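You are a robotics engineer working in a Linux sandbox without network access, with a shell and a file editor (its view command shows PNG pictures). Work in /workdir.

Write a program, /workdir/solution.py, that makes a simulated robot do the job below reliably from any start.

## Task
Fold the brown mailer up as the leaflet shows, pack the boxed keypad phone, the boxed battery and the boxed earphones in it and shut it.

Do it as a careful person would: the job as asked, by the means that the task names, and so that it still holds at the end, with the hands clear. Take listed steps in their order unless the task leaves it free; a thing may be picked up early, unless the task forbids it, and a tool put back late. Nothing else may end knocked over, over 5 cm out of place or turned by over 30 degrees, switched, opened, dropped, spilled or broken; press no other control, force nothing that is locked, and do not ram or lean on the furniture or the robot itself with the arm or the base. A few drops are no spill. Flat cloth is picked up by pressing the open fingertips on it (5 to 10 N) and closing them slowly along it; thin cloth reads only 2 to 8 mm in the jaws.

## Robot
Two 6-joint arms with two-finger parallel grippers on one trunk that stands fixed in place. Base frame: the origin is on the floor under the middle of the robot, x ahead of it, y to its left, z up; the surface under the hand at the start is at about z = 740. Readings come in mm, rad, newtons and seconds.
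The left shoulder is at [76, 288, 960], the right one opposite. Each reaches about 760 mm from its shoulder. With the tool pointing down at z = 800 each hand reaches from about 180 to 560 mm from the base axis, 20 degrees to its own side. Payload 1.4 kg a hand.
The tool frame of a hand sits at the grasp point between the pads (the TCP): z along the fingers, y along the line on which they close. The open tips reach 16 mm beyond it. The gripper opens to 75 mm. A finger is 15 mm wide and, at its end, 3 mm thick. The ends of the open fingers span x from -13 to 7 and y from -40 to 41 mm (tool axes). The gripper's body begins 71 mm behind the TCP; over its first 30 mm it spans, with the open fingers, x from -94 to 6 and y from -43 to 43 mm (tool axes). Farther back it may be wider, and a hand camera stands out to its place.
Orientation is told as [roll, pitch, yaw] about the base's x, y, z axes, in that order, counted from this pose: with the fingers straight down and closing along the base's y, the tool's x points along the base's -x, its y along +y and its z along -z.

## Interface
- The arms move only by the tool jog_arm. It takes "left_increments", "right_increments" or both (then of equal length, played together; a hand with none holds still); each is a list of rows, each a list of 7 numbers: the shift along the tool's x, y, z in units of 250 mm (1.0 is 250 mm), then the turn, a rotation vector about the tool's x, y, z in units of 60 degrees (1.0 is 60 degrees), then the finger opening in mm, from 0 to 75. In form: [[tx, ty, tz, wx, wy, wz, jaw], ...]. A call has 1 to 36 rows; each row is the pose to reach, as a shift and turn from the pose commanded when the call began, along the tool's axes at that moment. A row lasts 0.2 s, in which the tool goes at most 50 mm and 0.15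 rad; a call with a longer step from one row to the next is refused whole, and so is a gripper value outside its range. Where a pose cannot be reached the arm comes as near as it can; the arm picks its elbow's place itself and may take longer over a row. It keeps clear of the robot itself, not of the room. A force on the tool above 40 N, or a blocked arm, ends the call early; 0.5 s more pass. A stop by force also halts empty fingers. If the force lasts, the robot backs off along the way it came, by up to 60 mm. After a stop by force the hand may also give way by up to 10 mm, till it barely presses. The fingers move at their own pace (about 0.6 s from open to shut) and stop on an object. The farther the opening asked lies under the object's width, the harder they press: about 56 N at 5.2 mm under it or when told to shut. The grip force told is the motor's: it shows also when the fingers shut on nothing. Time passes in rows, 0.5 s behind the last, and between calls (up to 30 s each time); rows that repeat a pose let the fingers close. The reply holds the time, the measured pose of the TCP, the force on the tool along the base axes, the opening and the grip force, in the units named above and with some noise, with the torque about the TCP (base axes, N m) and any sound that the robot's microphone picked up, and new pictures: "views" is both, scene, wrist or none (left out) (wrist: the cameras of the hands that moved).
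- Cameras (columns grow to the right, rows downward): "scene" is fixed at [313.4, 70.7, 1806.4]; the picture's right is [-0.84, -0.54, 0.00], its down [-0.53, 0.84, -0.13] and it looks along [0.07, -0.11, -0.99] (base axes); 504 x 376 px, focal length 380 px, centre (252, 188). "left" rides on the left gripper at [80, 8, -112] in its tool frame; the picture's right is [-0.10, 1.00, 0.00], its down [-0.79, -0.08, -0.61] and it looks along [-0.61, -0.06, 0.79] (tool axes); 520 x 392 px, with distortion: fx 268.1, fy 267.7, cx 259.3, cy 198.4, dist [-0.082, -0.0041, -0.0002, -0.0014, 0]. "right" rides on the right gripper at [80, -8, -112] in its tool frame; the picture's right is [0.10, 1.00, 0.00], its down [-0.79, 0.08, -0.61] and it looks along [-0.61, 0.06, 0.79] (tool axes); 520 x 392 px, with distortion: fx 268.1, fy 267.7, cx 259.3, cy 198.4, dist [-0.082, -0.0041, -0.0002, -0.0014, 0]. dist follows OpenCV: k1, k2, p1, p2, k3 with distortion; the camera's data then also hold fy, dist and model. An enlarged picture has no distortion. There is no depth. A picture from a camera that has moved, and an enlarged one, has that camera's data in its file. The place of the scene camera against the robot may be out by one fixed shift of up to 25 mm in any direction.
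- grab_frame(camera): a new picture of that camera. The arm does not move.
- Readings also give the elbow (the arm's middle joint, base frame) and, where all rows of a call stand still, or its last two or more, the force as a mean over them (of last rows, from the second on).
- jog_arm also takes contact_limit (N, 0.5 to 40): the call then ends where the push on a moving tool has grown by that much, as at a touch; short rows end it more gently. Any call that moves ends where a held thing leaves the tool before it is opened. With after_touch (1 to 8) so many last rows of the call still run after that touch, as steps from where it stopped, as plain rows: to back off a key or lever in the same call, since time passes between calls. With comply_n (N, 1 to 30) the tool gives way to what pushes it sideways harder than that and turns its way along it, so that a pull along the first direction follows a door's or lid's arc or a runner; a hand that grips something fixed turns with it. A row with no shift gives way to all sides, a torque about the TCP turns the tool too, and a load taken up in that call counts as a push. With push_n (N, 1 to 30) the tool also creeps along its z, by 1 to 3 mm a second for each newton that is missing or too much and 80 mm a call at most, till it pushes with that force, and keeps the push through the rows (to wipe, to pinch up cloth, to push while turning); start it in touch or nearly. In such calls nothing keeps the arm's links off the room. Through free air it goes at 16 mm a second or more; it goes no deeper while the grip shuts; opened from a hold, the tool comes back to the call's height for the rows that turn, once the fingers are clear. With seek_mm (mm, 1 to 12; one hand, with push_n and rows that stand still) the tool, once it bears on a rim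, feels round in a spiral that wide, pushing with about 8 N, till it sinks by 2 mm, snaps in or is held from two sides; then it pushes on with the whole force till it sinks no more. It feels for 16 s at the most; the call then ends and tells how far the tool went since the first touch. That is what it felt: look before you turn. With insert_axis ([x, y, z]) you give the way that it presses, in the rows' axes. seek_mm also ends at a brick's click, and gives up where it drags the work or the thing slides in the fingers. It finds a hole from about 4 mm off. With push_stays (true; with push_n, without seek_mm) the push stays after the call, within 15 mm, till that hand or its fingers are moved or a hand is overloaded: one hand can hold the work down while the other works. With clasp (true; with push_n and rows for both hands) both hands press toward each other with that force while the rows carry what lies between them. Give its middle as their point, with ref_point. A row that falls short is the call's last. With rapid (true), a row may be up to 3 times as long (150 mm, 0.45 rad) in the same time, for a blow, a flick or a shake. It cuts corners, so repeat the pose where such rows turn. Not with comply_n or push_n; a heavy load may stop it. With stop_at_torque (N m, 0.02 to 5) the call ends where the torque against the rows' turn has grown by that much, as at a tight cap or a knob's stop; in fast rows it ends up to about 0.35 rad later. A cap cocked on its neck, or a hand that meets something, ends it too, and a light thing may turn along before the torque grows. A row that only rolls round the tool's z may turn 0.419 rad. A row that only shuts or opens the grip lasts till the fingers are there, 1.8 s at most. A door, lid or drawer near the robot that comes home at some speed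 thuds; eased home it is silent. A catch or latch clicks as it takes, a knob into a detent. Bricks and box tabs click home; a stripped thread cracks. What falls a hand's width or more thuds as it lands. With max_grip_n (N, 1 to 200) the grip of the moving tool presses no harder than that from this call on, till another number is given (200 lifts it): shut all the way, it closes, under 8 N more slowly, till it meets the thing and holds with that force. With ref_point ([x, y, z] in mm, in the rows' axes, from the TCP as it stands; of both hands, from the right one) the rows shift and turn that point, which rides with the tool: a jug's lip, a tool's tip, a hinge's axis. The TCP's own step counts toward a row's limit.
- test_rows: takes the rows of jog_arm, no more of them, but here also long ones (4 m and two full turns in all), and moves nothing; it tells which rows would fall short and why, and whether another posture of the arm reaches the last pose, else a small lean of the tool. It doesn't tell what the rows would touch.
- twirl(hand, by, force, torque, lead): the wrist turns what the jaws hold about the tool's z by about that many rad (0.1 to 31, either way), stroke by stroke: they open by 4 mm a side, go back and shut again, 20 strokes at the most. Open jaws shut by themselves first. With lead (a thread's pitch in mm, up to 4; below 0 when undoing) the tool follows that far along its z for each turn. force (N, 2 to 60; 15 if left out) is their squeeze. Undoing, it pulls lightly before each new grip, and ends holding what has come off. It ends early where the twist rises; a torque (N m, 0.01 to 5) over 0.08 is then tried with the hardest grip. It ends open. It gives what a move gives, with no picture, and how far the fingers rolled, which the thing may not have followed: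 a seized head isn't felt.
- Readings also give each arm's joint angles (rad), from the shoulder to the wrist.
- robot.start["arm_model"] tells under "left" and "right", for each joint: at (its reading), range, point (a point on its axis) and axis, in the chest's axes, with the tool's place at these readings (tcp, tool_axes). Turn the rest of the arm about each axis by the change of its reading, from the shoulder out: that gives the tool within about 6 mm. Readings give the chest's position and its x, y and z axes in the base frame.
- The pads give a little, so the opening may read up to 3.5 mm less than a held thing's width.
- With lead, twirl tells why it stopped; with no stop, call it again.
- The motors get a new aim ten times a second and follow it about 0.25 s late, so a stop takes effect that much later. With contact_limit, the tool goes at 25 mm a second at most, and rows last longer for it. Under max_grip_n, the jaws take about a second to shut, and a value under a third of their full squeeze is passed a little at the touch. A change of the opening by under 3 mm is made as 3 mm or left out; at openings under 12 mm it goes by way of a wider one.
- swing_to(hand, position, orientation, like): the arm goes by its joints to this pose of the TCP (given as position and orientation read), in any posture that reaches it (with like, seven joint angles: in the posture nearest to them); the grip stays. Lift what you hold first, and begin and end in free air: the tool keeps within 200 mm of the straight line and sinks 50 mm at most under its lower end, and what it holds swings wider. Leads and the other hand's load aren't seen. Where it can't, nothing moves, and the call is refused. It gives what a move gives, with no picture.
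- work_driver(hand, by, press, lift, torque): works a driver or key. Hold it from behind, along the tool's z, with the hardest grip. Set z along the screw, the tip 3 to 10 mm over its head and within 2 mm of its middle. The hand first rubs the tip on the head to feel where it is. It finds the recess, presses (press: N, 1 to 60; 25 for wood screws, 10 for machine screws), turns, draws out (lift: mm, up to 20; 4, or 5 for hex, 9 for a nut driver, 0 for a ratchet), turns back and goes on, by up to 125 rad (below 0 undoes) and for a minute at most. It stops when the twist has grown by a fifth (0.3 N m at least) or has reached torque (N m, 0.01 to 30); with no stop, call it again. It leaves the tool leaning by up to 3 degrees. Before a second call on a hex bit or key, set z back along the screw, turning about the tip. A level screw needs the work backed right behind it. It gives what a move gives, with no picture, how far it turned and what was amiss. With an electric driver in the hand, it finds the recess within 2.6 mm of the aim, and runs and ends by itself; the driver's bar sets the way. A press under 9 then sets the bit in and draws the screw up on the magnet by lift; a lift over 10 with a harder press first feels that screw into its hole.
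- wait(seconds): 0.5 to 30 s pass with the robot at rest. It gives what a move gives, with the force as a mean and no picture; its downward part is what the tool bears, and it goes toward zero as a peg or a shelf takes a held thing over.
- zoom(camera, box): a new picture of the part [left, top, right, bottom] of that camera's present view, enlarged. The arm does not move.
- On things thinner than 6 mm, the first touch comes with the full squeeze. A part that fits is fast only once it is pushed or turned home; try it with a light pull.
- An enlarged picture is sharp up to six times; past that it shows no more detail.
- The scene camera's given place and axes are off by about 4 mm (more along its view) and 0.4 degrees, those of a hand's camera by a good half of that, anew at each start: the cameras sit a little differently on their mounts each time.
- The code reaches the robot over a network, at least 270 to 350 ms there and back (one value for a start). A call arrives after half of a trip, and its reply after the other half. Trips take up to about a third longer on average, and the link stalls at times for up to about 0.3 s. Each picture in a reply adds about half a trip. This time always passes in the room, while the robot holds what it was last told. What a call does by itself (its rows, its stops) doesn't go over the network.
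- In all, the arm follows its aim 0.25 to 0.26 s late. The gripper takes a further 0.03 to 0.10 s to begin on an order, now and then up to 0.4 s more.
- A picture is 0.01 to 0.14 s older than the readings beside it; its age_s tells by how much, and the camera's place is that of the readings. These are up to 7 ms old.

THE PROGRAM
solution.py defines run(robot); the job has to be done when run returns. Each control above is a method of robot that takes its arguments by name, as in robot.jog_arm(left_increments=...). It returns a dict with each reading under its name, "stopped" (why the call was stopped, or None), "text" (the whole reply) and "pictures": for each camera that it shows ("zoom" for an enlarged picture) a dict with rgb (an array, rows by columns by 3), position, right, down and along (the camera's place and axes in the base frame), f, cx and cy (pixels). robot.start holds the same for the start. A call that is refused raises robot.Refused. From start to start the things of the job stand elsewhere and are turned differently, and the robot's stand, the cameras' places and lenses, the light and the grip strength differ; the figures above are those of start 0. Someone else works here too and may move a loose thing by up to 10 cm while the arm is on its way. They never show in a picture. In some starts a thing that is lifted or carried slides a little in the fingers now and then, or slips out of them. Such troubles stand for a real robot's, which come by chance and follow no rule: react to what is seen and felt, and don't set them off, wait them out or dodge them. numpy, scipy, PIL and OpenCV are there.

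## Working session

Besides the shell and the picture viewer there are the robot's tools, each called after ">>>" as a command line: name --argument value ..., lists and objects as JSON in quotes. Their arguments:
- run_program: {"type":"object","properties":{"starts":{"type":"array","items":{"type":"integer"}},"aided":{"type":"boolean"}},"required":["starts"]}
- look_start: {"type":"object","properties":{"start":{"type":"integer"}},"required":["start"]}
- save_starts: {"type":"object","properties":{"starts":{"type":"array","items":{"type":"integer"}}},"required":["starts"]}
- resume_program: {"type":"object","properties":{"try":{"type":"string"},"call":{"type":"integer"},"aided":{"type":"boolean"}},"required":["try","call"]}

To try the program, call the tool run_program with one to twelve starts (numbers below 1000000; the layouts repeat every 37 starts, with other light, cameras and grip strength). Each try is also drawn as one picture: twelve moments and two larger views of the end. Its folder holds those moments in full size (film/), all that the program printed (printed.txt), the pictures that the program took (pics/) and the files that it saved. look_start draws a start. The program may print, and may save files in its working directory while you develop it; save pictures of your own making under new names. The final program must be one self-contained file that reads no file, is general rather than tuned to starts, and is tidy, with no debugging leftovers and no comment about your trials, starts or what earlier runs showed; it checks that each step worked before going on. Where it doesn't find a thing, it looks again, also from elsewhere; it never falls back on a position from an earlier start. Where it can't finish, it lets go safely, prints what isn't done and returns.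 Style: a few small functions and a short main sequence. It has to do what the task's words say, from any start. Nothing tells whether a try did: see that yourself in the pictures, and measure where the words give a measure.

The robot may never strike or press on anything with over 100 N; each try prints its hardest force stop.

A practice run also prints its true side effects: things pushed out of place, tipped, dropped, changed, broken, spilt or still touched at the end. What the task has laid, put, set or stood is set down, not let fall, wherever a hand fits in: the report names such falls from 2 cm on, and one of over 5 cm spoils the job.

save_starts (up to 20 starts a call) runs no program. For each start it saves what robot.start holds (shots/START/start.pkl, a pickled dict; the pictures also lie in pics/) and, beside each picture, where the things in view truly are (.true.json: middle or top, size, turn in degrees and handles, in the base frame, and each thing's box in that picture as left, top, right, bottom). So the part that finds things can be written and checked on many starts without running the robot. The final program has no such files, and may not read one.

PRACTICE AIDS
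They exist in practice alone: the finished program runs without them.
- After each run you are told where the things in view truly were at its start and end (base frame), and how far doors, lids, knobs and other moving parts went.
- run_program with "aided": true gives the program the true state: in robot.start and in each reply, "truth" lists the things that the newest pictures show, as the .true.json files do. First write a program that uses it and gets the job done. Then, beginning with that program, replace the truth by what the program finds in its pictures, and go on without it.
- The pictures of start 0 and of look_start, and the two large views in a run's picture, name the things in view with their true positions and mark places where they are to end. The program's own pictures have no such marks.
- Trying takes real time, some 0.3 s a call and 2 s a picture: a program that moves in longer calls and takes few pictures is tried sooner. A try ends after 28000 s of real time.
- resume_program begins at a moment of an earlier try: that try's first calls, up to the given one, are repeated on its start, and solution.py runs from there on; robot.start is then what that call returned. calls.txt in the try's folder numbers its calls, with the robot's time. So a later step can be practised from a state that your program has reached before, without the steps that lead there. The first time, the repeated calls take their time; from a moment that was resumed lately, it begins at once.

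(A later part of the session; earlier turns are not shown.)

```bash
cd /workdir; cat src/f_fold.py src/g_sides.py
```

```text
# ---------------------------------------------------------------- folding the end walls and their ears

BACK, FRONT, LID, TUCK = ("back", 0), ("front", 0), ("lid", 0), ("tuck", 0)
END = {BACK: 1, FRONT: -1}
EDGE, HEEL = (4, 0, 16), (-4.5, 0, 16)                       # the shut tips at their straight and their slanted edge
FLAT, WORK, NEAR = Mailer(400, -10, 2), Mailer(462, -10, 0), Mailer(422, -10, 0)


def ear(wall, side):
    return wall[0] + " ear", side


def read(table, angle):
    """The values that a table, with angles in its first column, gives for an angle."""
    angles, *columns = np.transpose(table)
    return [np.interp(angle, angles, column) for column in columns]


def slant(lean, twist):
    """Lean and twist of a hand that comes in from its side, leaning along the line on which it closes."""
    s, c = sincos(twist)
    return (lean * s, -lean * c), twist


def hold(job, side, spot, lean, twist, force, height=30):
    """Aims that set the shut fingers down on the card and press."""
    return [job.box.aim(side, (*spot, z), lean, twist, 0, np.multiply(force, share))
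            for z, share in ((height, 0), (14, 0), (5, 0.1), (5, 1))]


def shifted(job, side, aim, *shifts):
    """The aim, without its force, moved by each of these shifts in the mailer's frame."""
    return [replace(aim, point=aim.point + yaw(job.box.heading) @ [x, y * side, z], force=np.zeros(3)) for x, y, z in shifts]


def rise(job, side, height=30):
    """Aims that ease a hand's pressure and lift it straight up."""
    return shifted(job, side, job.arms[side].aim, (0, 0, 3), (0, 0, height))


def aside(job, side):
    """Where a hand waits, clear of the box and with a view of it."""
    return job.box.aim(side, (-20, 200, 140), (10, -45))


def before(job, side):
    """Where a hand sees the whole front wall."""
    return job.box.aim(side, (-50, 200, 140), (0, -45))


def above(job, side):
    """Where a hand sees the raised lid against the table."""
    return job.box.aim(side, (-50, 150, 260), (20, -15))


def gate(job, side, twist=-90):
    """Where a hand turns on its way in over the floor, or out."""
    return job.box.aim(side, (-10, 170, 110), (5, -28), twist)


def hold_front(job, side, height=38):
    """Pinch the front wall, stand it upright, draw the box to the near work place and press it down."""
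    def grip(angle, z, jaw, force=0):
        x = -59 - 50 * sincos(angle)[1]
        return box.aim(side, (x, 48, z), (0, -28), -90, jaw, (0, -0.15 * force, -force))
    box = job.box
    rest, box.angle[FRONT] = box.angle[FRONT], 90
    job.move({side: [gate(job, side), grip(rest, 95, 44)]})
    job.move({side: [grip(rest, height, 44)] * 2 + [grip(90, height, 20)] + [grip(90, height, 0)] * 4}, 20)
    if job.arms[side].width < 0.8:
        raise Failed("the fingers have missed the front wall")
    if astray(box, NEAR):
        box.place, box.heading = NEAR.place.copy(), NEAR.heading
        job.move({side: [grip(90, height, 0, 0.5)] * 2}, 8)
    job.move({side: [grip(90, height, 0, 13)]})
    job.measure({-side: [aside(job, -side)]}, {BACK: (box.angle[BACK] - 12, 95)})


def let_go(job, side, jaw=36):
    """Ease a hand's pressure, open it, and lift it out."""
    eased, up = shifted(job, side, job.arms[side].aim, (0, 0, 1), (0, 10, 60))
    job.move({side: [eased] * 2 + [replace(eased, jaw=jaw)] * 4 + [replace(up, jaw=jaw), gate(job, side)]}, 25)


def survey(job, folds, lookout=aside):
    job.measure({side: [lookout(job, side)] for side in NAME}, folds)


def scrape(job, side, flap, x, edge, peak, push=8):
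    """Lift a flat flap by the friction of one pad on its cut edge."""
    def pad(angle, out=0, push=0, lift=0, z=0.5):
        box = job.box.folded({(flap, side): angle})
        return box.aim(side, (x, edge + out, z), (0, -8), 0, 56, (0, -push, lift), (1, 28, 16), flap)
    job.move({side: [pad(0, 8, z=50), pad(0, 8, z=8)]}, 25)
    job.move({side: [pad(0, 8, 0, -1), pad(0, 8, 0, -3), pad(0, 8, 0, -3), pad(0, 3, 1, -2), pad(0, 0, 2, -2)]
              + [pad(0, 0, push, lift) for lift in np.arange(-2, 1.1, 0.5)]}, 4)
    job.move({side: [pad(angle, 0, push, 1) for angle in np.linspace(5, peak, 5)]}, 3)
    job.move({side: [pad(peak, 0, 1, 1), pad(peak - 5, 12), pad(peak / 2, 25)]}, 10)


def loosen_ear(job, wall):
    """Bend a wall's left ear off the table, so that a finger fits under it."""
    end, flap = END[wall], ear(wall, LEFT)
    for _ in range(4):
        if job.box.angle[flap] > 8:
            return
        job.move({RIGHT: hold(job, RIGHT, (15 * end + 15, 48), (14, -22), -90, (0, -3, -17))}, 25)
        scrape(job, LEFT, flap[0], 83 * end, 149.5, 48)
        job.measure({LEFT: [job.box.aim(LEFT, (70 * end - 10, 190, 70), (5, -35), 10, 75)]}, {flap: (0, 45)})
        job.move({RIGHT: rise(job, RIGHT)})
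    raise Failed("an ear does not come off the table")


PRIES = {                                   # wall's angle, finger's y and z on the wall, its lean, twist and roll
    BACK: [(0, 100, 3, 66, 35, 0), (3, 98, 2, 66, 35, 0), (10, 94, 0, 66, 35, 0), (20, 91, -2, 68, 30, 8),
           (40, 90, -3, 72, 20, 20), (64, 90, -3, 74, 12, 33)],
    FRONT: [(0, 100, 3, 66, 30, 0), (3, 98, 2, 66, 30, 0), (10, 93, 0, 66, 28, 0), (20, 92, -2, 66, 28, 0),
            (40, 91, -3, 66, 28, 0), (60, 90, -3, 63, 32, 0), (85, 90, -3, 58, 38, 0)]}


def pry(job, wall):
    """Wedge the lower one of the open fingers under the ear and raise the wall on it."""
    end, table = END[wall], PRIES[wall]
    peak, rest = table[-1][0], table[-1][0] / 2
    outer, inner = (112, 84) if wall == BACK else (107, 97)

    def finger(angle, push=0, lift=0, x=outer, out=0, up=0):
        y, z, lean, twist, roll = read(table, angle)
        return job.box.folded({wall: angle}).aim(LEFT, (x * end, y + out, z + up), *slant(lean, twist), 75,
                                                 (0, -push, lift), (3, 37.5, 16), wall[0], -roll)
    holder = (hold(job, RIGHT, (10, 15), (15, -25), -90, (2, -3, -18)) if wall == BACK else
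              hold(job, RIGHT, (5, 28), (14, -27), -95, (-1.5, -4, -17)))
    job.move({LEFT: [job.box.aim(LEFT, (inner * end, 175, 30), *slant(50, 20), 75, tip=(3, 37.5, 16)),
                     finger(0, x=inner, out=70, up=17), finger(0, x=inner, out=60, up=3)], RIGHT: holder}, 25)
    job.move({LEFT: [finger(0, 0, -0.5, inner + 3, 45), finger(0, 1, 0, 104, 20, 1), finger(0, 2, -0.5, out=3), finger(0, 4)]}, 6)
    job.move({LEFT: [finger(3, 4, 5)]}, 3); note('3', LEFT)
    job.follow({LEFT: [finger(row[0], 3 if row[0] < 30 or wall == BACK else 1, 5) for row in table[2:]]}, [LEFT], most=9); note('pried', LEFT)
    job.move({LEFT: [finger(0.77 * peak, lift=1.5), finger(rest, up=-3), finger(rest, x=inner + 10, out=80)]}, 12)
    lookout = job.box.aim(LEFT, (40, 185, 135), (15, -35), 5) if wall == BACK else before(job, LEFT)
    job.measure({LEFT: [job.box.aim(LEFT, (65 * end, 200, 65), (10, -48), 10, 75), lookout]}, {wall: (0, 70), ear(wall, LEFT): (0, 90)})
    job.move({RIGHT: rise(job, RIGHT)})


BACK_PUSH = [                               # wall's angle, finger's place on the blank, its lean and twist, its push
    (30, 184, 108, -24, 20, -74, 15, 2), (55, 184, 108, -14, 11, -75, 8, 2), (75, 184, 108, -8, 0, -72, 0, 2),
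    (95, 184, 108, -4, -7, -66, -6, 2), (122, 184, 108, -3, -8, -54, -8, 2), (132, 150, 69, -3, -8, -38, -35, 3),
    (142, 114, 30, -3, -8, -24, -70, 5), (155, 114, 30, -3, -8, -24, -70, 10), (170, 114, 30, -3, -8, -24, -70, 17)]


def push_back(job):
    """Bend the back wall forward by the lid's wing and let it spring back. Once it stands half way,
    the other hand holds a side flap instead of the floor, and the finger slides down onto the wall and irons it."""
    rest = job.box.angle[BACK]
    peak, after = (170, 85) if rest > 52 else (122, 62)

    def finger(angle, share=0, out=0, off=0):
        x, y, z, *lean, twist, push = read(BACK_PUSH, angle)
        return job.box.folded({BACK: angle}).aim(LEFT, (x, y + out, z - off), lean, twist, 0,
                                                 np.array([-0.25, 0, 1]) * push * share, EDGE, "back")

    def holder(angle):
        lean, force = read([(55, 18, 16), (75, 28, 14), (95, 38, 11), (120, 47, 9)], angle)
        return (hold(job, RIGHT, (10, 157), (5, -28), 0, (1, -3, -16)) if peak > 130 else
                hold(job, RIGHT, (-30, 22), (lean, -10), -90, (2.3, 0, -force)))
    angles = [row[0] for row in BACK_PUSH if rest + 15 < row[0] <= peak]
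    job.move({LEFT: [finger(rest, out=92, off=-15), finger(rest, out=67)], RIGHT: holder(0)}, 25)
    job.move({LEFT: [finger(rest, off=2), finger(rest + 10, 0.25)]}, 12)
    for angle in angles:
        job.follow({LEFT: [finger(angle, 1)], RIGHT: holder(angle)[-1:]}, [LEFT], step=18, most=3 + read(BACK_PUSH, angle)[-1], slack=7); note('%d'%angle, LEFT, RIGHT)
    angles = [angle for angle in angles[-2::-1] if angle > after] + [after]
    job.move({LEFT: [finger(angle, 0.4 * (angle > after)) for angle in angles] + [finger(after, off=5), finger(after, out=72, off=5)],
              RIGHT: [holder(angle)[-1] for angle in angles]}, 20)
    job.measure({LEFT: [job.box.aim(LEFT, (40, 210, 150), (10, -45), 10), job.box.aim(LEFT, (-30, 190, 170), (20, -35), 25)]},
                {BACK: (15, 110), **{ear(BACK, side): (-50, 40) for side in NAME}})
    job.move({RIGHT: rise(job, RIGHT)})


def push_front(job):
    """Ride up the front wall with the fingers' slanted edge and press it nearly flat onto the floor."""
    def finger(angle, off=0, share=1, y=65):
        lean, twist, down = read([(45, 36, 55, 0.5), (80, 32, 18, 0.5), (100, 15, 0, 6), (125, 10, 0, 6), (150, 18, 0, 1), (175, 22, 0, 1)], angle)
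        s, c = sincos(max(135 - lean - angle, 0))
        return job.box.folded({FRONT: angle}).aim(LEFT, (-122 + 20 * c, y, -20 * s - off), (lean, -22), twist, 0,
                                                  np.array([down, 0, 4.5]) * share, HEEL, "front")

    def holder(angle):
        pull, force = read([(40, 1, 16), (90, 1.5, 16), (120, 1, 16), (150, 0.5, 9), (170, 0, 9)], angle)
        return hold(job, RIGHT, (30, 25), (15, -22), -95, (-pull, -3, -force))
    rest, peak = job.box.angle[FRONT], 178
    job.move({LEFT: [finger(rest + 10, 25, 0, 170), finger(rest, 10, 0, 130)], RIGHT: holder(rest)}, 25)
    job.move({LEFT: [finger(rest, 8, 0), finger(rest + 10, 0, 0.3)]}, 10)
    angles = np.linspace(rest + 25, peak, 8)
    job.follow({LEFT: [finger(angle) for angle in angles], RIGHT: [holder(angle)[-1] for angle in angles]}, [LEFT], step=12, most=11, slack=6); note('peak', LEFT, RIGHT)
    job.move({LEFT: [finger(angle, 0, (angle - 90) / (peak - 90)) for angle in np.linspace(peak, 90, 5)[1:]]
              + [finger(90, 15, 0), finger(90, 15, 0, 170)]}, 15)
    job.move({RIGHT: rise(job, RIGHT, 12) + [job.box.aim(RIGHT, (0, 60, 70), (16, -18), -92), gate(job, RIGHT)]})
    survey(job, {FRONT: (30, 110), **{ear(FRONT, side): (-50, 40) for side in NAME}}, before)


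def raise_wall(job, wall, goal):
    """Stand an end wall up. Card springs back by half, so it has to be bent nearly flat onto the floor."""
    box = job.box
    survey(job, {wall: (0, 105)}, aside if wall == BACK else before)
    if box.angle[wall] < 80 and astray(box, goal):
        return drag(job, [between(box, goal, share) for share in np.linspace(0, 1.2, 5)], {side: (-25, 190 * side, 0) for side in NAME})
    job.move({RIGHT: [gate(job, RIGHT)]})
    for _ in range(5):
        if box.angle[wall] < 18:
            loosen_ear(job, wall)
            pry(job, wall)
        elif box.angle[wall] < (85 if wall == BACK else 82):
            (push_back if wall == BACK else push_front)(job)
    return box.angle[wall] > 76


def bend(job, side, fold, spot, postures, force, lead=25, way=(0, 1, 0.25)):
    """Push a panel at a spot with the shut fingers, up to the last angle of their postures, and let it spring back.
    The postures are rows of angle, lean and twist; the fingers come and go along `way`. True if it got there."""
    def finger(angle, push=0):
        *lean, twist = read(postures, angle)
        return job.box.folded({fold: angle}).aim(side, (*spot, -4), lean, twist, 0, (0, 0, push), EDGE, fold[0])
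    rest, peak = job.box.angle[fold], postures[-1][0]
    first, after = finger(rest - lead), max(0.55 * peak, rest)
    job.move({side: shifted(job, side, first, np.multiply(way, 70) + 50 * UP, np.multiply(way, 40))})
    job.move({side: [first]}, 12); note('at', side)
    way_over = [finger(angle, force) for angle in np.linspace(min(rest + 15, peak), peak, 8)]
    reached = job.follow({side: way_over}, [side], step=16, most=3 * force, slack=5); note('peak %s' % reached, side)
    job.move({side: [finger(peak + share * (after - peak), force * (1 - share)) for share in (0.3, 0.65, 1)]
              + shifted(job, side, finger(after - 4), np.multiply(way, 15), np.multiply(way, 80) + 20 * UP)}, 15); note('off', side)
    job.box.angle[fold] = after
    return reached


EAR_STROKES = [                             # wall, the ear's angle below which the stroke is needed, postures
    (BACK, 40, [(-62, 0, -55, -45), (-38, 8, -55, -30), (0, 15, -55, -15), (40, 15, -55, 0), (70, 15, -55, 15), (100, 22, -49, 30)]),
    (BACK, 62, [(25, 10, -48, -114), (60, 20, -48, -114), (90, 15, -48, -105), (125, 15, -47, -100), (160, 25, -45, -90)]),
    (FRONT, 62, [(0, 30, -40, -75), (70, 30, -40, -60), (110, 18, -44, -65), (160, 2, -46, -75)])]


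def fold_ears(job, side):
    """Swing both ears of a side in between the walls."""
    ears = [ear(wall, side) for wall in END]
    survey(job, {**{flap: (-50, 100) for flap in ears}, **{wall: (60, 100) for wall in END}})
    if min(job.box.angle[flap] for flap in ears) >= 62:
        return True
    hold_front(job, -side)
    for wall, below, postures in EAR_STROKES:
        if job.box.angle[ear(wall, side)] < below:
            bend(job, side, ear(wall, side), (74 * END[wall], 139), postures, 1.5, 25 + 5 * END[wall])
    let_go(job, -side)


# ---------------------------------------------------------------- the double side walls

def rolled(job, side, outer, curl):
    """The mailer with a side's outer wall at an angle and its two further creases curled by so much in all."""
    rim = min(0.7 * curl, 90)
    return job.box.folded({("outer", side): outer, ("rim", side): rim, ("inner", side): curl - rim})


def lift_side(job, side):
    """Bend a side flap off the table by the friction of one pad on its cut edge."""
    def pad(angle, out=0, push=0, lift=0, z=0.5):
        box = rolled(job, side, angle, min(angle, 20))
        return box.aim(side, (-30, 229 + out, z), (angle / 3, -8 - angle / 3), 0, 56, (0, -push, lift), (1, 28, 16), "inner")
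    job.move({side: [pad(0, 8, z=50), pad(0, 8, z=8)]}, 25)
    job.move({side: [pad(0, 8, 0, -1), pad(0, 8, 0, -3), pad(0, 8, 0, -3), pad(0, 3, 1, -2), pad(0, 0, 2, -2)]
              + [pad(0, 0, 7, lift) for lift in np.arange(-2, 1.1, 0.5)]
              + [pad(angle, 0, push, 1.2) for angle, push in ((3, 6), (10, 5), (20, 4), (35, 3), (60, 2.5))]}, 4); note('lifted', side, -side)
    job.move({side: [pad(45, 0, 1, 0.5), pad(30, 3), pad(25, 25)]}, 10)
    job.measure({side: [aside(job, side)]}, {("outer", side): (0, 60), ("rim", side): (0, 15)})


def square_back(job, side):
    """Nudge the back wall upright, till its ears stand on the floor."""
    def finger(angle, push=0, y=122):
        return job.box.folded({BACK: angle}).aim(side, (175, y, -4), (6, -64), -20, 0, (0, 0, push), EDGE, "back")
    rest = job.box.angle[BACK]
    job.move({side: [finger(rest - 10, y=175)]})
    job.move({side: [finger(rest - 10)]}, 20)
    job.follow({side: [finger(rest + 3, 0.5), finger(99, 1.5)]}, [side], most=3); note('square', side, -side)
    job.move({side: [finger(85), finger(85, y=185)]}, 15); note('off', side)
    job.box.angle[BACK] = 90


ROLL = [                                    # outer wall's angle, curl, finger's lean, jaw, push inward and down, its depth
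    (70, 20, -55, 0, 1.2, -0.4, -1.5), (88, 25, -50, 0, 1.7, 0, -1.5), (90, 50, -40, 20, 1.8, 1.5, -1.5),
    (90, 75, -25, 52, 1.2, 2.5, -1.5), (90, 90, -15, 58, 0.5, 2.8, -1.5), (90, 105, -8, 56, 0, 2.7, 0),
    (90, 120, -3, 51, 0, 2.4, 0), (90, 130, 0, 46, 0, 2.2, 0), (90, 140, 0, 40, 0, 1.8, 0),
    (90, 150, 0, 34, 0, 1.5, 0), (90, 160, 0, 27, 0, 1, 0)]


def roll_side(job, side):
    """Stand the outer wall up and curl the inner one down inside it with one finger.
    A wall that is already curled is stood up by the other finger."""
    def finger(outer, curl, lean, jaw, inward, down, z, y=214):
        aim = rolled(job, side, outer, curl).aim(side, (-22, y, z), (22, lean), 0, jaw, tip=(1, -jaw / 2, 16), on="inner")
        return replace(aim, force=yaw(job.box.heading) @ [0, -inward * side, -down])

    def behind(outer, push=0, off=0):
        lean = np.interp(outer, [50, 92], [-56, -25])
        return rolled(job, side, outer, curl).aim(side, (-22, 146, -off), (22, lean), 0, 75, (0, 0, push), (1, 37.5, 16), "outer")
    rest, curl = job.box.angle["outer", side], job.box.angle["rim", side] + job.box.angle["inner", side]
    if curl < 40:
        job.move({side: [finger(rest, 10, -50, 0, 0, 0, -18, 260)]})
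        job.move({side: [finger(rest, 10, -55, 0, 0, 0, -18)]}, 12); note('under', side)
        rows = [(rest + 15, 15, -55, 0, 0.7, -0.8, -6)] + ROLL
    else:
        job.move({side: shifted(job, side, behind(rest, off=12), (0, 60, 60), (0, 25, 15), (0, 0, 0))}, 20); note('again', side)
        job.follow({side: [behind(angle, 1.5) for angle in np.linspace(rest, 92, 4)]}, [side], step=15, most=5); note('stood', side)
        rows = [row for row in ROLL if row[1] >= min(curl - 10, 105)]
    for row in rows:
        job.follow({side: [finger(*row)]}, [side], step=15, most=5, slack=4 + (row[1] < 100))
        if row[1] in (25, 90, 130, 160) or curl > 40: note('%d %d' % row[:2], side)


def pinch(job, side, jaw, down=0.5, z=22):
    return job.box.aim(side, (-21, 101 - max(jaw, 11) / 2, z), (22, 0), 0, jaw, (0, 0, -down))


def ease_in(job, side):
    """The jaws cannot open slowly, so the soft wrist wedges the double wall between them and eases off as they press down."""
    def wedge(force, down):
        about = yaw(job.box.heading) @ [side, 0, 0]
        aim = job.box.aim(side, (-21, 90.2, 20), (22, 0), 0, 13, (0, 0, -down), (1, -6.5, 16))
        return replace(aim, R=rot(about * np.radians(4 + 0.116 * force)) @ aim.R, torque=45 * force * about)
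    for force in (16, 24, 32, 40):
        job.move({side: [wedge(force - 4, 0.15 * force)] + [wedge(force, 0.15 * force)] * 2}); note('wedge%d' % force, side)
        if job.arms[side].squeeze > 24 or job.arms.clicks >= 2:
            break
    job.move({side: [wedge(less, 11) for less in np.arange(force, 11, -3)]}); note('ease12', side)
    job.move({side: [wedge(less, 11) for less in np.arange(11, 3, -1.5)]}); note('ease4', side)
    job.move({side: [wedge(less, 11) for less in np.arange(3, -9, -1.5)]}); note('ease-8', side)


def slide_in(job, side):
    """Pinch the double wall hard, slacken the grip and slide down."""
    job.move({side: [pinch(job, side, 0)] * 5}); note('hard', side)
    job.move({side: [pinch(job, side, 0, 2)] * 5}, max_grip_n=8); note('shut', side)
    job.move({side: [pinch(job, side, 0, 18)] * 3}); note('slid', side)


def lock_side(job, side):
    """Pinch the double wall, so that the inner foot slides out to the slots, and work its tabs into them."""
    job.move({side: [pinch(job, side, 20)] * 2 + [pinch(job, side, 14)] * 3}); note('14', side)
    for work in (ease_in, slide_in, ease_in) if variant(side) else (slide_in, ease_in, slide_in):
        if job.arms.clicks >= 2:
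            break
        job.move({side: [pinch(job, side, 14)] * 2 + [pinch(job, side, 7)] * 4}); note('7', side)
        job.move({side: [pinch(job, side, 13)] * 3}); note('13', side)
        work(job, side)
        eased = pinch(job, side, job.arms[side].aim.jaw, 2, job.box.local(side, job.arms[side].tip())[2] + 2)
        job.move({side: [eased] * 2}); note('eased', side)
        job.move({side: [replace(eased, jaw=14)] * 3}, max_grip_n=200); note('caged', side)
    job.move({side: [pinch(job, side, 20)] * 3 + [pinch(job, side, 20, 0, 90)]}); note('up', side)
    job.box.angle.update({("outer", side): 90, ("rim", side): 50, ("inner", side): 63, BACK: 87, FRONT: 88})


def press_rim(job, side):
    """Press the double wall down by its rim."""
    def rim(z, down=0):
        return job.box.aim(side, (-12, 81, z), (22, -52), 0, 0, (0, 0, -down))
    job.move({side: [gate(job, side, 0), rim(90)]})
    job.move({side: [rim(73), rim(66, 1), rim(65, 14), rim(65, 14), rim(65, 14)]}, 10); note('on', side)
    job.move({side: [rim(67), rim(95), gate(job, side, 0)]})


def fold_side(job, side):
    """Raise a side's outer wall and roll its inner wall over the ears, till both tabs have clicked into the floor."""
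    outer, rim, inner = (("outer", side), ("rim", side), ("inner", side))
    angle = job.box.angle
    survey(job, {outer: (0, 92)})
    if angle[outer] > 76:
        angle.update({outer: 90, rim: 80, inner: 99})
        press_rim(job, side)
        if job.arms.clicks >= 2:
            return True
        hold_front(job, -side)
        job.move({side: [gate(job, side, 0)] + [replace(pinch(job, side, 20, 0, z), jaw=36) for z in (90, 22)]}, 20); note('astride', side)
    else:
        if angle[outer] + angle[inner] > 10:
            survey(job, {outer: (0, 75), rim: (0, 60), inner: (0, 75)})
        job.arms.clicks = 0
        hold_front(job, -side)
        square_back(job, side)
        for _ in range(4):
            if angle[outer] < 15:
                lift_side(job, side)
        if angle[outer] < 15:
            raise Failed("the side flap does not come off the table")
        roll_side(job, side)
    lock_side(job, side)
    let_go(job, -side)
```

```bash
cd /workdir; cat src/h_goods.py src/i_lid.py src/j_main.py
```

```text
# ---------------------------------------------------------------- the goods

PAD = (0, 0, 9)                                              # the part of the pads that holds a good
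LIFT = 32
BERTHS = {                                  # place in the box, heading for the left hand, tilt, the leans that fit in
    "phone": ((12, 0, CARD), -90, 14, (25, 15, 35)),
    "battery": ((0, 33, CARD + 19), 0, 0, (30, 38, 24)),
    "earphones": ((0, -33, CARD + 19), 0, 0, (30, 38, 24))}


def grasp(place, heading, lean, up=0, jaw=0, down=0):
    """The aim that holds a good across its width, leaning along its length."""
    return Mailer(*place[:2], heading).aim(LEFT, (0, 0, place[2] - TABLE + 11 + up), (lean, 0), 0, jaw, (0, 0, -down), PAD)


def ease(job, side, aim):
    """How far an arm stays, at an aim, from its limits, the trunk and what stands beside the table."""
    parts, radii = np.array([aim.place(part) for part in ((80, 0, -121), (-75, 0, -72), (-44, 0, -166))]), np.array([25, 45, 80])
    room = np.minimum(from_trunk(parts), job.table.margins(parts)[:, 1] + 25) - radii
    return min(*room, 150 * inverse(side, aim.place((0, 0, 0)), aim.R)[1])


def way_to_take(job, place, heading, leans):
    """Hand, heading and lean for taking a good that lies so, or None."""
    side = min(NAME, key=lambda side: abs(place[1] - 300 * side))
    ways = [(side, turn, lean) for lean in leans for turn in heading % 180 - np.array([0, 180])]
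    scores = [min(30, *(ease(job, side, grasp(place, turn, lean, up)) for up in (0, 75))) for _, turn, lean in ways]
    return ways[np.argmax(scores)] if max(scores) > 10 else None


def seen_in(job, good, views, height=0):
    for view in views:
        job.sight.adopt(job.sight.gather(), view)
        if good.spot(view, job.table, height):
            return True
    return False


SEARCH = [((270, 330, 160), (0, 0), 0), ((400, 230, 230), (5, 10), 20), ((480, 300, 230), (25, -5), 0), ((290, 240, 230), (-15, 5), 40)]


def seek(job, good):
    """Look for a good on the table, from more and more places."""
    for posture in SEARCH:
        views = job.views({side: [Mailer(0, 0, 0).aim(side, *posture, jaw=75)] for side in NAME})
        halves = (job.overview(np.array([480, 270.0 * side, TABLE]), 330) for side in sorted(NAME, reverse=good.size[0] > 100))
        if seen_in(job, good, halves) or seen_in(job, good, views):
            return True
    return False


def draw_near(job, good):
    """Press a fingertip on a good that no hand can take, and slide it to where one can."""
    side = min(NAME, key=lambda side: abs(good.place[1] - 300 * side))
    way = unit([450, 300 * side, TABLE] - good.place)
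    reach = good.place - [60, 300 * side, TABLE]

    def finger(shift, up, press=0):
        lean = np.interp(np.linalg.norm(reach + shift * way), [200, 450, 640], [-25, 10, 45])
        aim = grasp(good.place + shift * way, np.degrees(np.arctan2(reach[1], reach[0])), lean, good.size[2] - 10 + up)
        return replace(aim, tip=TIP, force=press * (0.45 * way * (shift > 0) - UP))
    job.move({side: [parked(side), finger(0, 60), finger(0, 10)]})
    job.move({side: [finger(0, 0, 1), finger(0, 0, 5), finger(5, 0, 5), finger(100, 0, 5), finger(100, 3), finger(100, 60)]}, 12)
    job.move({side: [parked(side)]})
    good.place = good.place + 100 * way


def take(job, good, side, heading, lean):
    """Look at a good from just above it, and lift it. Gives the heading at which it is held, or None."""
    meant, jaw = good.place, min(good.size[1] + 24, 75)
    halfway = grasp((meant + [330, 330 * side, TABLE]) / 2, heading / 2, lean / 2, 110, jaw)
    job.move({side: [replace(parked(side), jaw=jaw)]})
    found = seen_in(job, good, job.views({side: [halfway, grasp(meant, heading, lean, 75, jaw)]}))
    turn = (good.heading - heading + 90) % 180 - 90; note('hover %s %s %.0f %s' % (good.name, fmt(good.place), good.heading, found))
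    if found and np.linalg.norm(good.place - meant) < 25 and abs(turn) < 15:
        heading += turn
        job.move({side: [grasp(good.place, heading, lean, up, jaw) for up in (40, 15, 0, 0)] + [grasp(good.place, heading, lean)] * 4}, 20); note('grip', side)
        if abs(job.arms[side].width - good.size[1] + 2) < 5:
            if job.arms.move({side: [grasp(good.place, heading, lean, LIFT)]}, 20, carrying=True):
                return heading
    if not found:
        good.place = None
    job.move({side: shifted(job, side, replace(job.arms[side].aim, jaw=75), (0, 0, 0), (0, 0, 0), (0, 0, 70)) + [parked(side)]})


def set_down(job, good, side, way, final):
    """Carry a good along the way and let go of it once it rests at the final aim.
    Where the way is barred, the good goes back to where it lay. True if it has arrived."""
    def lower(way, end):
        return (job.arms.move({side: way + shifted(job, side, end, (0, 0, 25))}, 35, carrying=True) and
                job.arms.move({side: shifted(job, side, end, (0, 0, 4)) + [end] * 2}, 8, carrying=True))
    arm = job.arms[side]
    back = [*way[::-1], arm.aim], shifted(job, side, arm.aim, (0, 0, -LIFT))[0]
    arrived = lower(way, final); note('down', side)
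    if not arrived and arm.width > 20:
        nearest = np.argmin([np.linalg.norm(aim.point - arm.aim.point) for aim in back[0]])
        lower(back[0][nearest:], back[1])
    held = arm.width > 20
    opened = replace(arm.aim, jaw=good.size[1] + 9 if held else 0, force=np.zeros(3))
    job.move({side: [opened] * 4 + shifted(job, side, opened, (0, 0, 75 if held else 20))}, 20)
    return arrived and held


def busy_map(job, stages):
    """For each cell of GRID, its distance from where the blank will pass and the hands will work."""
    free = np.ones(GRID.shape[:2], np.uint8)
    for box in stages:
        x, y, _ = np.moveaxis(np.clip((GRID - box.place) @ yaw(box.heading) + 300.5, 0, 599).astype(int), -1, 0)
        free[PATTERN[y, x] >= 0] = 0
    x, y, _ = np.moveaxis((GRID - stages[-1].place) @ yaw(stages[-1].heading), -1, 0)
    free[(x > -160) & (y < 330) & ((y > -280) & (x < 140) | (y > -150) & (x < 290))] = 0
    return 4 * cv2.distanceTransform(free, cv2.DIST_L2, 5)


def distance(busy, good, place, heading):
    corners = np.array([(x, y, 0) for x in (-0.5, 0, 0.5) for y in (-0.5, 0.5)]) * good.size @ yaw(heading).T + place
    return map_coordinates(busy, ((corners - GRID[0, 0])[:, :2] / 4).T, order=1).min()


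def shelve(job, good, busy):
    """Move a good to the nearest free place from which a hand can pack it."""
    way = way_to_take(job, good.place, good.heading, (15, 25, 0, 35, -15, 42, -28))
    if way is None:
        return draw_near(job, good)
    side, heading, lean = way
    others = [other.place for other in job.goods if other is not good and other.place is not None] + [job.box.place]
    places = [np.array([x, y * side, TABLE]) for x in range(300, 601, 20) for y in range(230, 461, 15)]
    options = [(min(distance(busy, good, place, turn), 25) * 20 - np.linalg.norm(place - good.place) / 2 - abs(turn) / 4, n, turn)
               for n, place in enumerate(places) for turn in (0, -45 * side, -90 * side)
               if job.table.inside(place) > 25 + good.size[0] / 2 and np.linalg.norm(others - place, axis=1).min() > 60 + good.size[0] / 2]
    for _, n, turn in sorted(options, reverse=True):
        if min(ease(job, side, grasp(places[n], turn, lean, up)) for up in (0, 75)) > 15 and way_to_take(job, places[n], turn, BERTHS[good.name][3]):
            heading = take(job, good, side, heading, lean)
            if heading is not None:
                over = [grasp((good.place + places[n]) / 2, (heading + turn) / 2, lean, LIFT), grasp(places[n], turn, lean, LIFT)]
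                held = set_down(job, good, side, over, grasp(places[n], turn, lean, down=1))
                good.place, good.heading = places[n] if held else None, turn
                job.move({side: [parked(side)]})
            return
    raise Failed("there is no room for the %s" % good.name)


def clear_goods(job, stages):
    """Move the goods out of the way of the blank, which is to pass through the stages."""
    busy = busy_map(job, stages)
    for good in job.goods:
        seek(job, good)
    for good in job.goods * 4:
        if (good.place is not None or seek(job, good)) and distance(busy, good, good.place, good.heading) < 8:
            shelve(job, good, busy)


def lay_in(job, good, side, heading, lean):
    """Take a good and lay it in its berth."""
    (x, y, z), turn, tilt, _ = BERTHS[good.name]
    box = job.box

    def over(y, z, down=0):
        aim = grasp(box.place + yaw(box.heading) @ [x, y, z], box.heading + turn * side, lean, down=down)
        return replace(aim, R=rot(yaw(box.heading) @ np.radians([0, -tilt, 0])) @ aim.R)
    heading = take(job, good, side, heading, lean)
    if heading is not None:
        beside = over(250 * side, 90)
        turning = grasp((good.place + beside.point) / 2 * [1, 1, 0] + TABLE * UP, (heading + box.heading + turn * side) / 2, lean, 70)
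        good.place = None
        if set_down(job, good, side, [turning, beside, over(y, 90)], over(y, z + 0.45 * tilt, 1)):
            job.move({side: [over(y, 105)]})
        job.move({side: [over(250 * side, 105)]})


def packed(job, good):
    """Whether a good is seen to lie inside the box."""
    box, top = job.box, BERTHS[good.name][0][2] + good.size[2]
    inside = np.array([(x, y, top) for x in range(-54, 55, 2) for y in range(-88, 89, 2)]) @ yaw(box.heading).T + box.place
    for side in NAME:
        view = job.views({side: [box.aim(side, (-25, 75, 150), (12, -12), -20, 75)], -side: [aside(job, -side)]})[0]
        job.move({side: [aside(job, side)]})
        job.sight.adopt(job.sight.gather(), view)
        share = 4 * np.nansum(view.sample(np.float32(good.coloured(*view.tints())), inside)) / np.prod(good.size[:2]); note('share %.2f' % share)
        if share > 0.28:
            return True
    return False


def pack(job, number):
    good = job.goods[number]
    if good.place is None:
        survey(job, {})
        if packed(job, good):
            return True
        if not seek(job, good):
            raise Failed("the %s is not to be found" % good.name)
    way = way_to_take(job, good.place, good.heading, BERTHS[good.name][3])
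    if way is None:
        return shelve(job, good, busy_map(job, [job.box]))
    survey(job, {})
    lay_in(job, good, *way)


# ---------------------------------------------------------------- the lid

OVER_GOODS = 48
TUCK_STROKE = [(-25, 15, -42, -30), (10, 10, -42, -28), (45, 10, -40, -30), (90, 20, -30, -40), (142, 30, -28, -60)]
WING_STROKE = [(0, 5, -56, 30), (60, 10, -53, 30), (100, 28, -52, 30), (135, 42, -50, 35), (182, 52, -44, 40)]


def fetch(job):
    """Draw the packed box back to the near work place."""
    hold_front(job, RIGHT, OVER_GOODS)
    let_go(job, RIGHT)


def fold_tuck(job):
    """One hand pinches the lid and presses the box down by it; the other bends the tuck flap over."""
    def grip(jaw, out=0, down=0):
        aim = job.box.aim(RIGHT, (190 + out, 70 + out, 1.5), (0, -45), 90, jaw, on="lid", roll=90 - job.box.angle[BACK] - job.box.angle[LID])
        return replace(aim, force=-down * UP)
    survey(job, {LID: (-25, 40), TUCK: (0, 100)}, above)
    if astray(job.box, NEAR):
        return fetch(job)
    turning = job.box.aim(RIGHT, (20, 200, 200), (10, -40), 45, 50)
    job.move({RIGHT: [turning, grip(50, 65)]})
    job.move({RIGHT: [grip(50)] * 2 + [grip(0)] * 5 + [grip(0, 0, 9)]}, 20); note('grip', RIGHT)
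    if job.arms[RIGHT].width < 0.8:
        raise Failed("the fingers have missed the lid")
    reached = bend(job, LEFT, TUCK, (278, 5), TUCK_STROKE, 3.5); note('bent', RIGHT)
    job.move({RIGHT: [grip(0)] * 2 + [grip(40)] * 4 + [grip(40, 65), turning]}, 25)
    survey(job, {LID: (-25, 40), TUCK: (0, 100)}, above)
    return job.box.angle[TUCK] > (62 if reached else 76)


def fold_wing(job, side):
    wing = "wing", side
    survey(job, {LID: (-10, 40), wing: (0, 100)}, above)
    if job.box.angle[wing] > 75:
        return True
    hold_front(job, -side, OVER_GOODS)
    bend(job, side, wing, (168, 125), WING_STROKE, 1.5, 15)
    let_go(job, -side)


def tuck_in(job):
    """Take the corner of lid and tuck flap between the fingertips, so that the flap passes inside the front wall,
    lower it, and press the lid home with the rear fingertip. The other hand stands behind the box as a stop."""
    def cage(lid, tuck, push=0, along=0, slack=0):
        box = job.box.folded({LID: lid, TUCK: tuck})
        x, lean, roll = read([(0, 274, -52, 2), (40, 274, -38, -3), (61, 273, -30, -21), (74, 268, -28, -28)], lid)
        depth = box.local(LEFT, box.aim(LEFT, (x, 0, 0), on="tuck").point, "lid")[2]
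        jaw = min(depth / sincos(lid + roll)[1] + slack, 75)
        return box.aim(LEFT, (x, -15, 0), (0, lean), -90, jaw, (along, 0, push), (4, -jaw / 2, 16), "tuck", roll)

    def press(lid, down):
        return job.box.folded({LID: lid}).aim(LEFT, (192, -15, 0), (0, -25), -90, 70, (0, 0, down), (4, 35, 16), "lid", -8)

    def stop(x, y, z, down=0):
        return job.box.aim(RIGHT, (x, y, z), (-3, -53), 0, 0, (0, 0, -down), EDGE)
    lid, tuck = job.box.angle[LID], job.box.angle[TUCK]
    behind = [job.box.aim(RIGHT, (45, 180, 120), (18, -50)), stop(80, 110, 40), stop(75, 25, 22)]
    job.move({RIGHT: behind})
    job.follow({RIGHT: [stop(64, 20, 12)]}, [RIGHT], step=15, most=2, slack=2.5); note('stop', RIGHT)
    job.move({RIGHT: [stop(64, 20, 2, 1), stop(64, 20, 2, 11)]}, 6, steady=True); note('stop', RIGHT)
    if lid < 64:
        job.move({LEFT: shifted(job, LEFT, cage(lid, tuck, slack=14), (0, 100, 50), (0, 0, 25), (0, 0, 6))}, 25); note('over', LEFT)
        if not job.follow({LEFT: [cage(lid, 95, 2, 0, 6), cage(lid, 108, 3, 0.5)]}, [LEFT], step=12, most=7):
            raise Failed("the fingers do not get round the tuck flap")
        for angle in (10, 25, 40, 52, 62, 74):
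            if angle > lid:
                job.follow({LEFT: [cage(angle, 113, 2.8, 2.5)]}, [LEFT], step=12, most=7); note('%d' % angle, LEFT, RIGHT)
    else:
        job.move({LEFT: shifted(job, LEFT, press(lid, 0), (0, 100, 60), (0, 0, 25))}, 25)
    job.move({LEFT: [press(76, 5)]}, 10); note('open', LEFT)
    job.move({LEFT: [press(84, 6), press(92, 8), press(92, 8)]}, 8); note('pressed', LEFT)
    job.move({LEFT: rise(job, LEFT, 70) + [replace(above(job, LEFT), jaw=70)], RIGHT: [stop(66, 20, 6)] + behind[::-1]}); note('up', LEFT)
    job.box.angle.update({LID: 90, TUCK: 90})


def shut(job):
    survey(job, {LID: (-10, 92), TUCK: (40, 110)}, above)
    if job.box.angle[LID] < 25 and astray(job.box, NEAR):
        return fetch(job)
    if job.box.angle[LID] < 80:
        tuck_in(job)
    survey(job, {LID: (10, 92), TUCK: (40, 110)})
    return job.box.angle[LID] > 80


# ---------------------------------------------------------------- the job

def lay_out(job):
    """Move the goods aside and slide the blank in front of the robot."""
    clear_goods(job, [between(job.box, FLAT, share) for share in np.linspace(0, 1, 13)])
    place_blank(job, FLAT)
    return True


def withdraw(job):
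    """Wherever the hands are, open them, draw them out along their fingers and park them."""
    for side in NAME:
        arm = job.arms[side]
        opened = replace(arm.here(), jaw=min(arm.width + 25, 75) if arm.width > 0.8 else 0)
        out = replace(opened, point=opened.point + 130 * unit([0, -opened.R[1, 2], 0.2 - opened.R[2, 2]]))
        wide = replace(out, point=np.array([min(out.point[0], 400), 250 * side, TABLE + 170]))
        job.arms.move({side: [arm.here()] * 2 + [opened] * 4}, max_grip_n=200)
        for aim in (out, wide, parked(side)):
            job.arms.move({side: [aim]}, 25)


def achieve(job, step, *details):
    """Take a step, again and again, till it finds its work done. After trouble, back off and find the mailer anew."""
    troubled = False
    for _ in range(8):
        try:
            if troubled:
                withdraw(job)
                find_again(job)
                troubled = False
            if step(job, *details):
                return True
        except Exception as trouble:
            print("Trouble:", trouble); note('TROUBLE %s' % why(trouble), LEFT, RIGHT)
            troubled = True
    return False


STEPS = [
    ("finding the mailer", calibrate),
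    ("laying it out", lay_out),
    ("raising the back wall", raise_wall, BACK, FLAT),
    ("raising the front wall", raise_wall, FRONT, WORK),
    ("folding the left ears", fold_ears, LEFT),
    ("folding the right ears", fold_ears, RIGHT),
    ("folding the left wall", fold_side, LEFT),
    ("folding the right wall", fold_side, RIGHT),
    ("packing the phone", pack, 0),
    ("packing the battery", pack, 1),
    ("packing the earphones", pack, 2),
    ("folding the tuck flap", fold_tuck),
    ("folding the left wing", fold_wing, LEFT),
    ("folding the right wing", fold_wing, RIGHT),
    ("shutting the lid", shut)]


def run(robot):
    job = Job(robot)
    for number, (_, *step) in enumerate(STEPS):
        if not achieve(job, *step):
            withdraw(job)
            print("Not done:", ", ".join(name for name, *_ in STEPS[number:]))
            return
    print("The mailer is packed and shut.")
```

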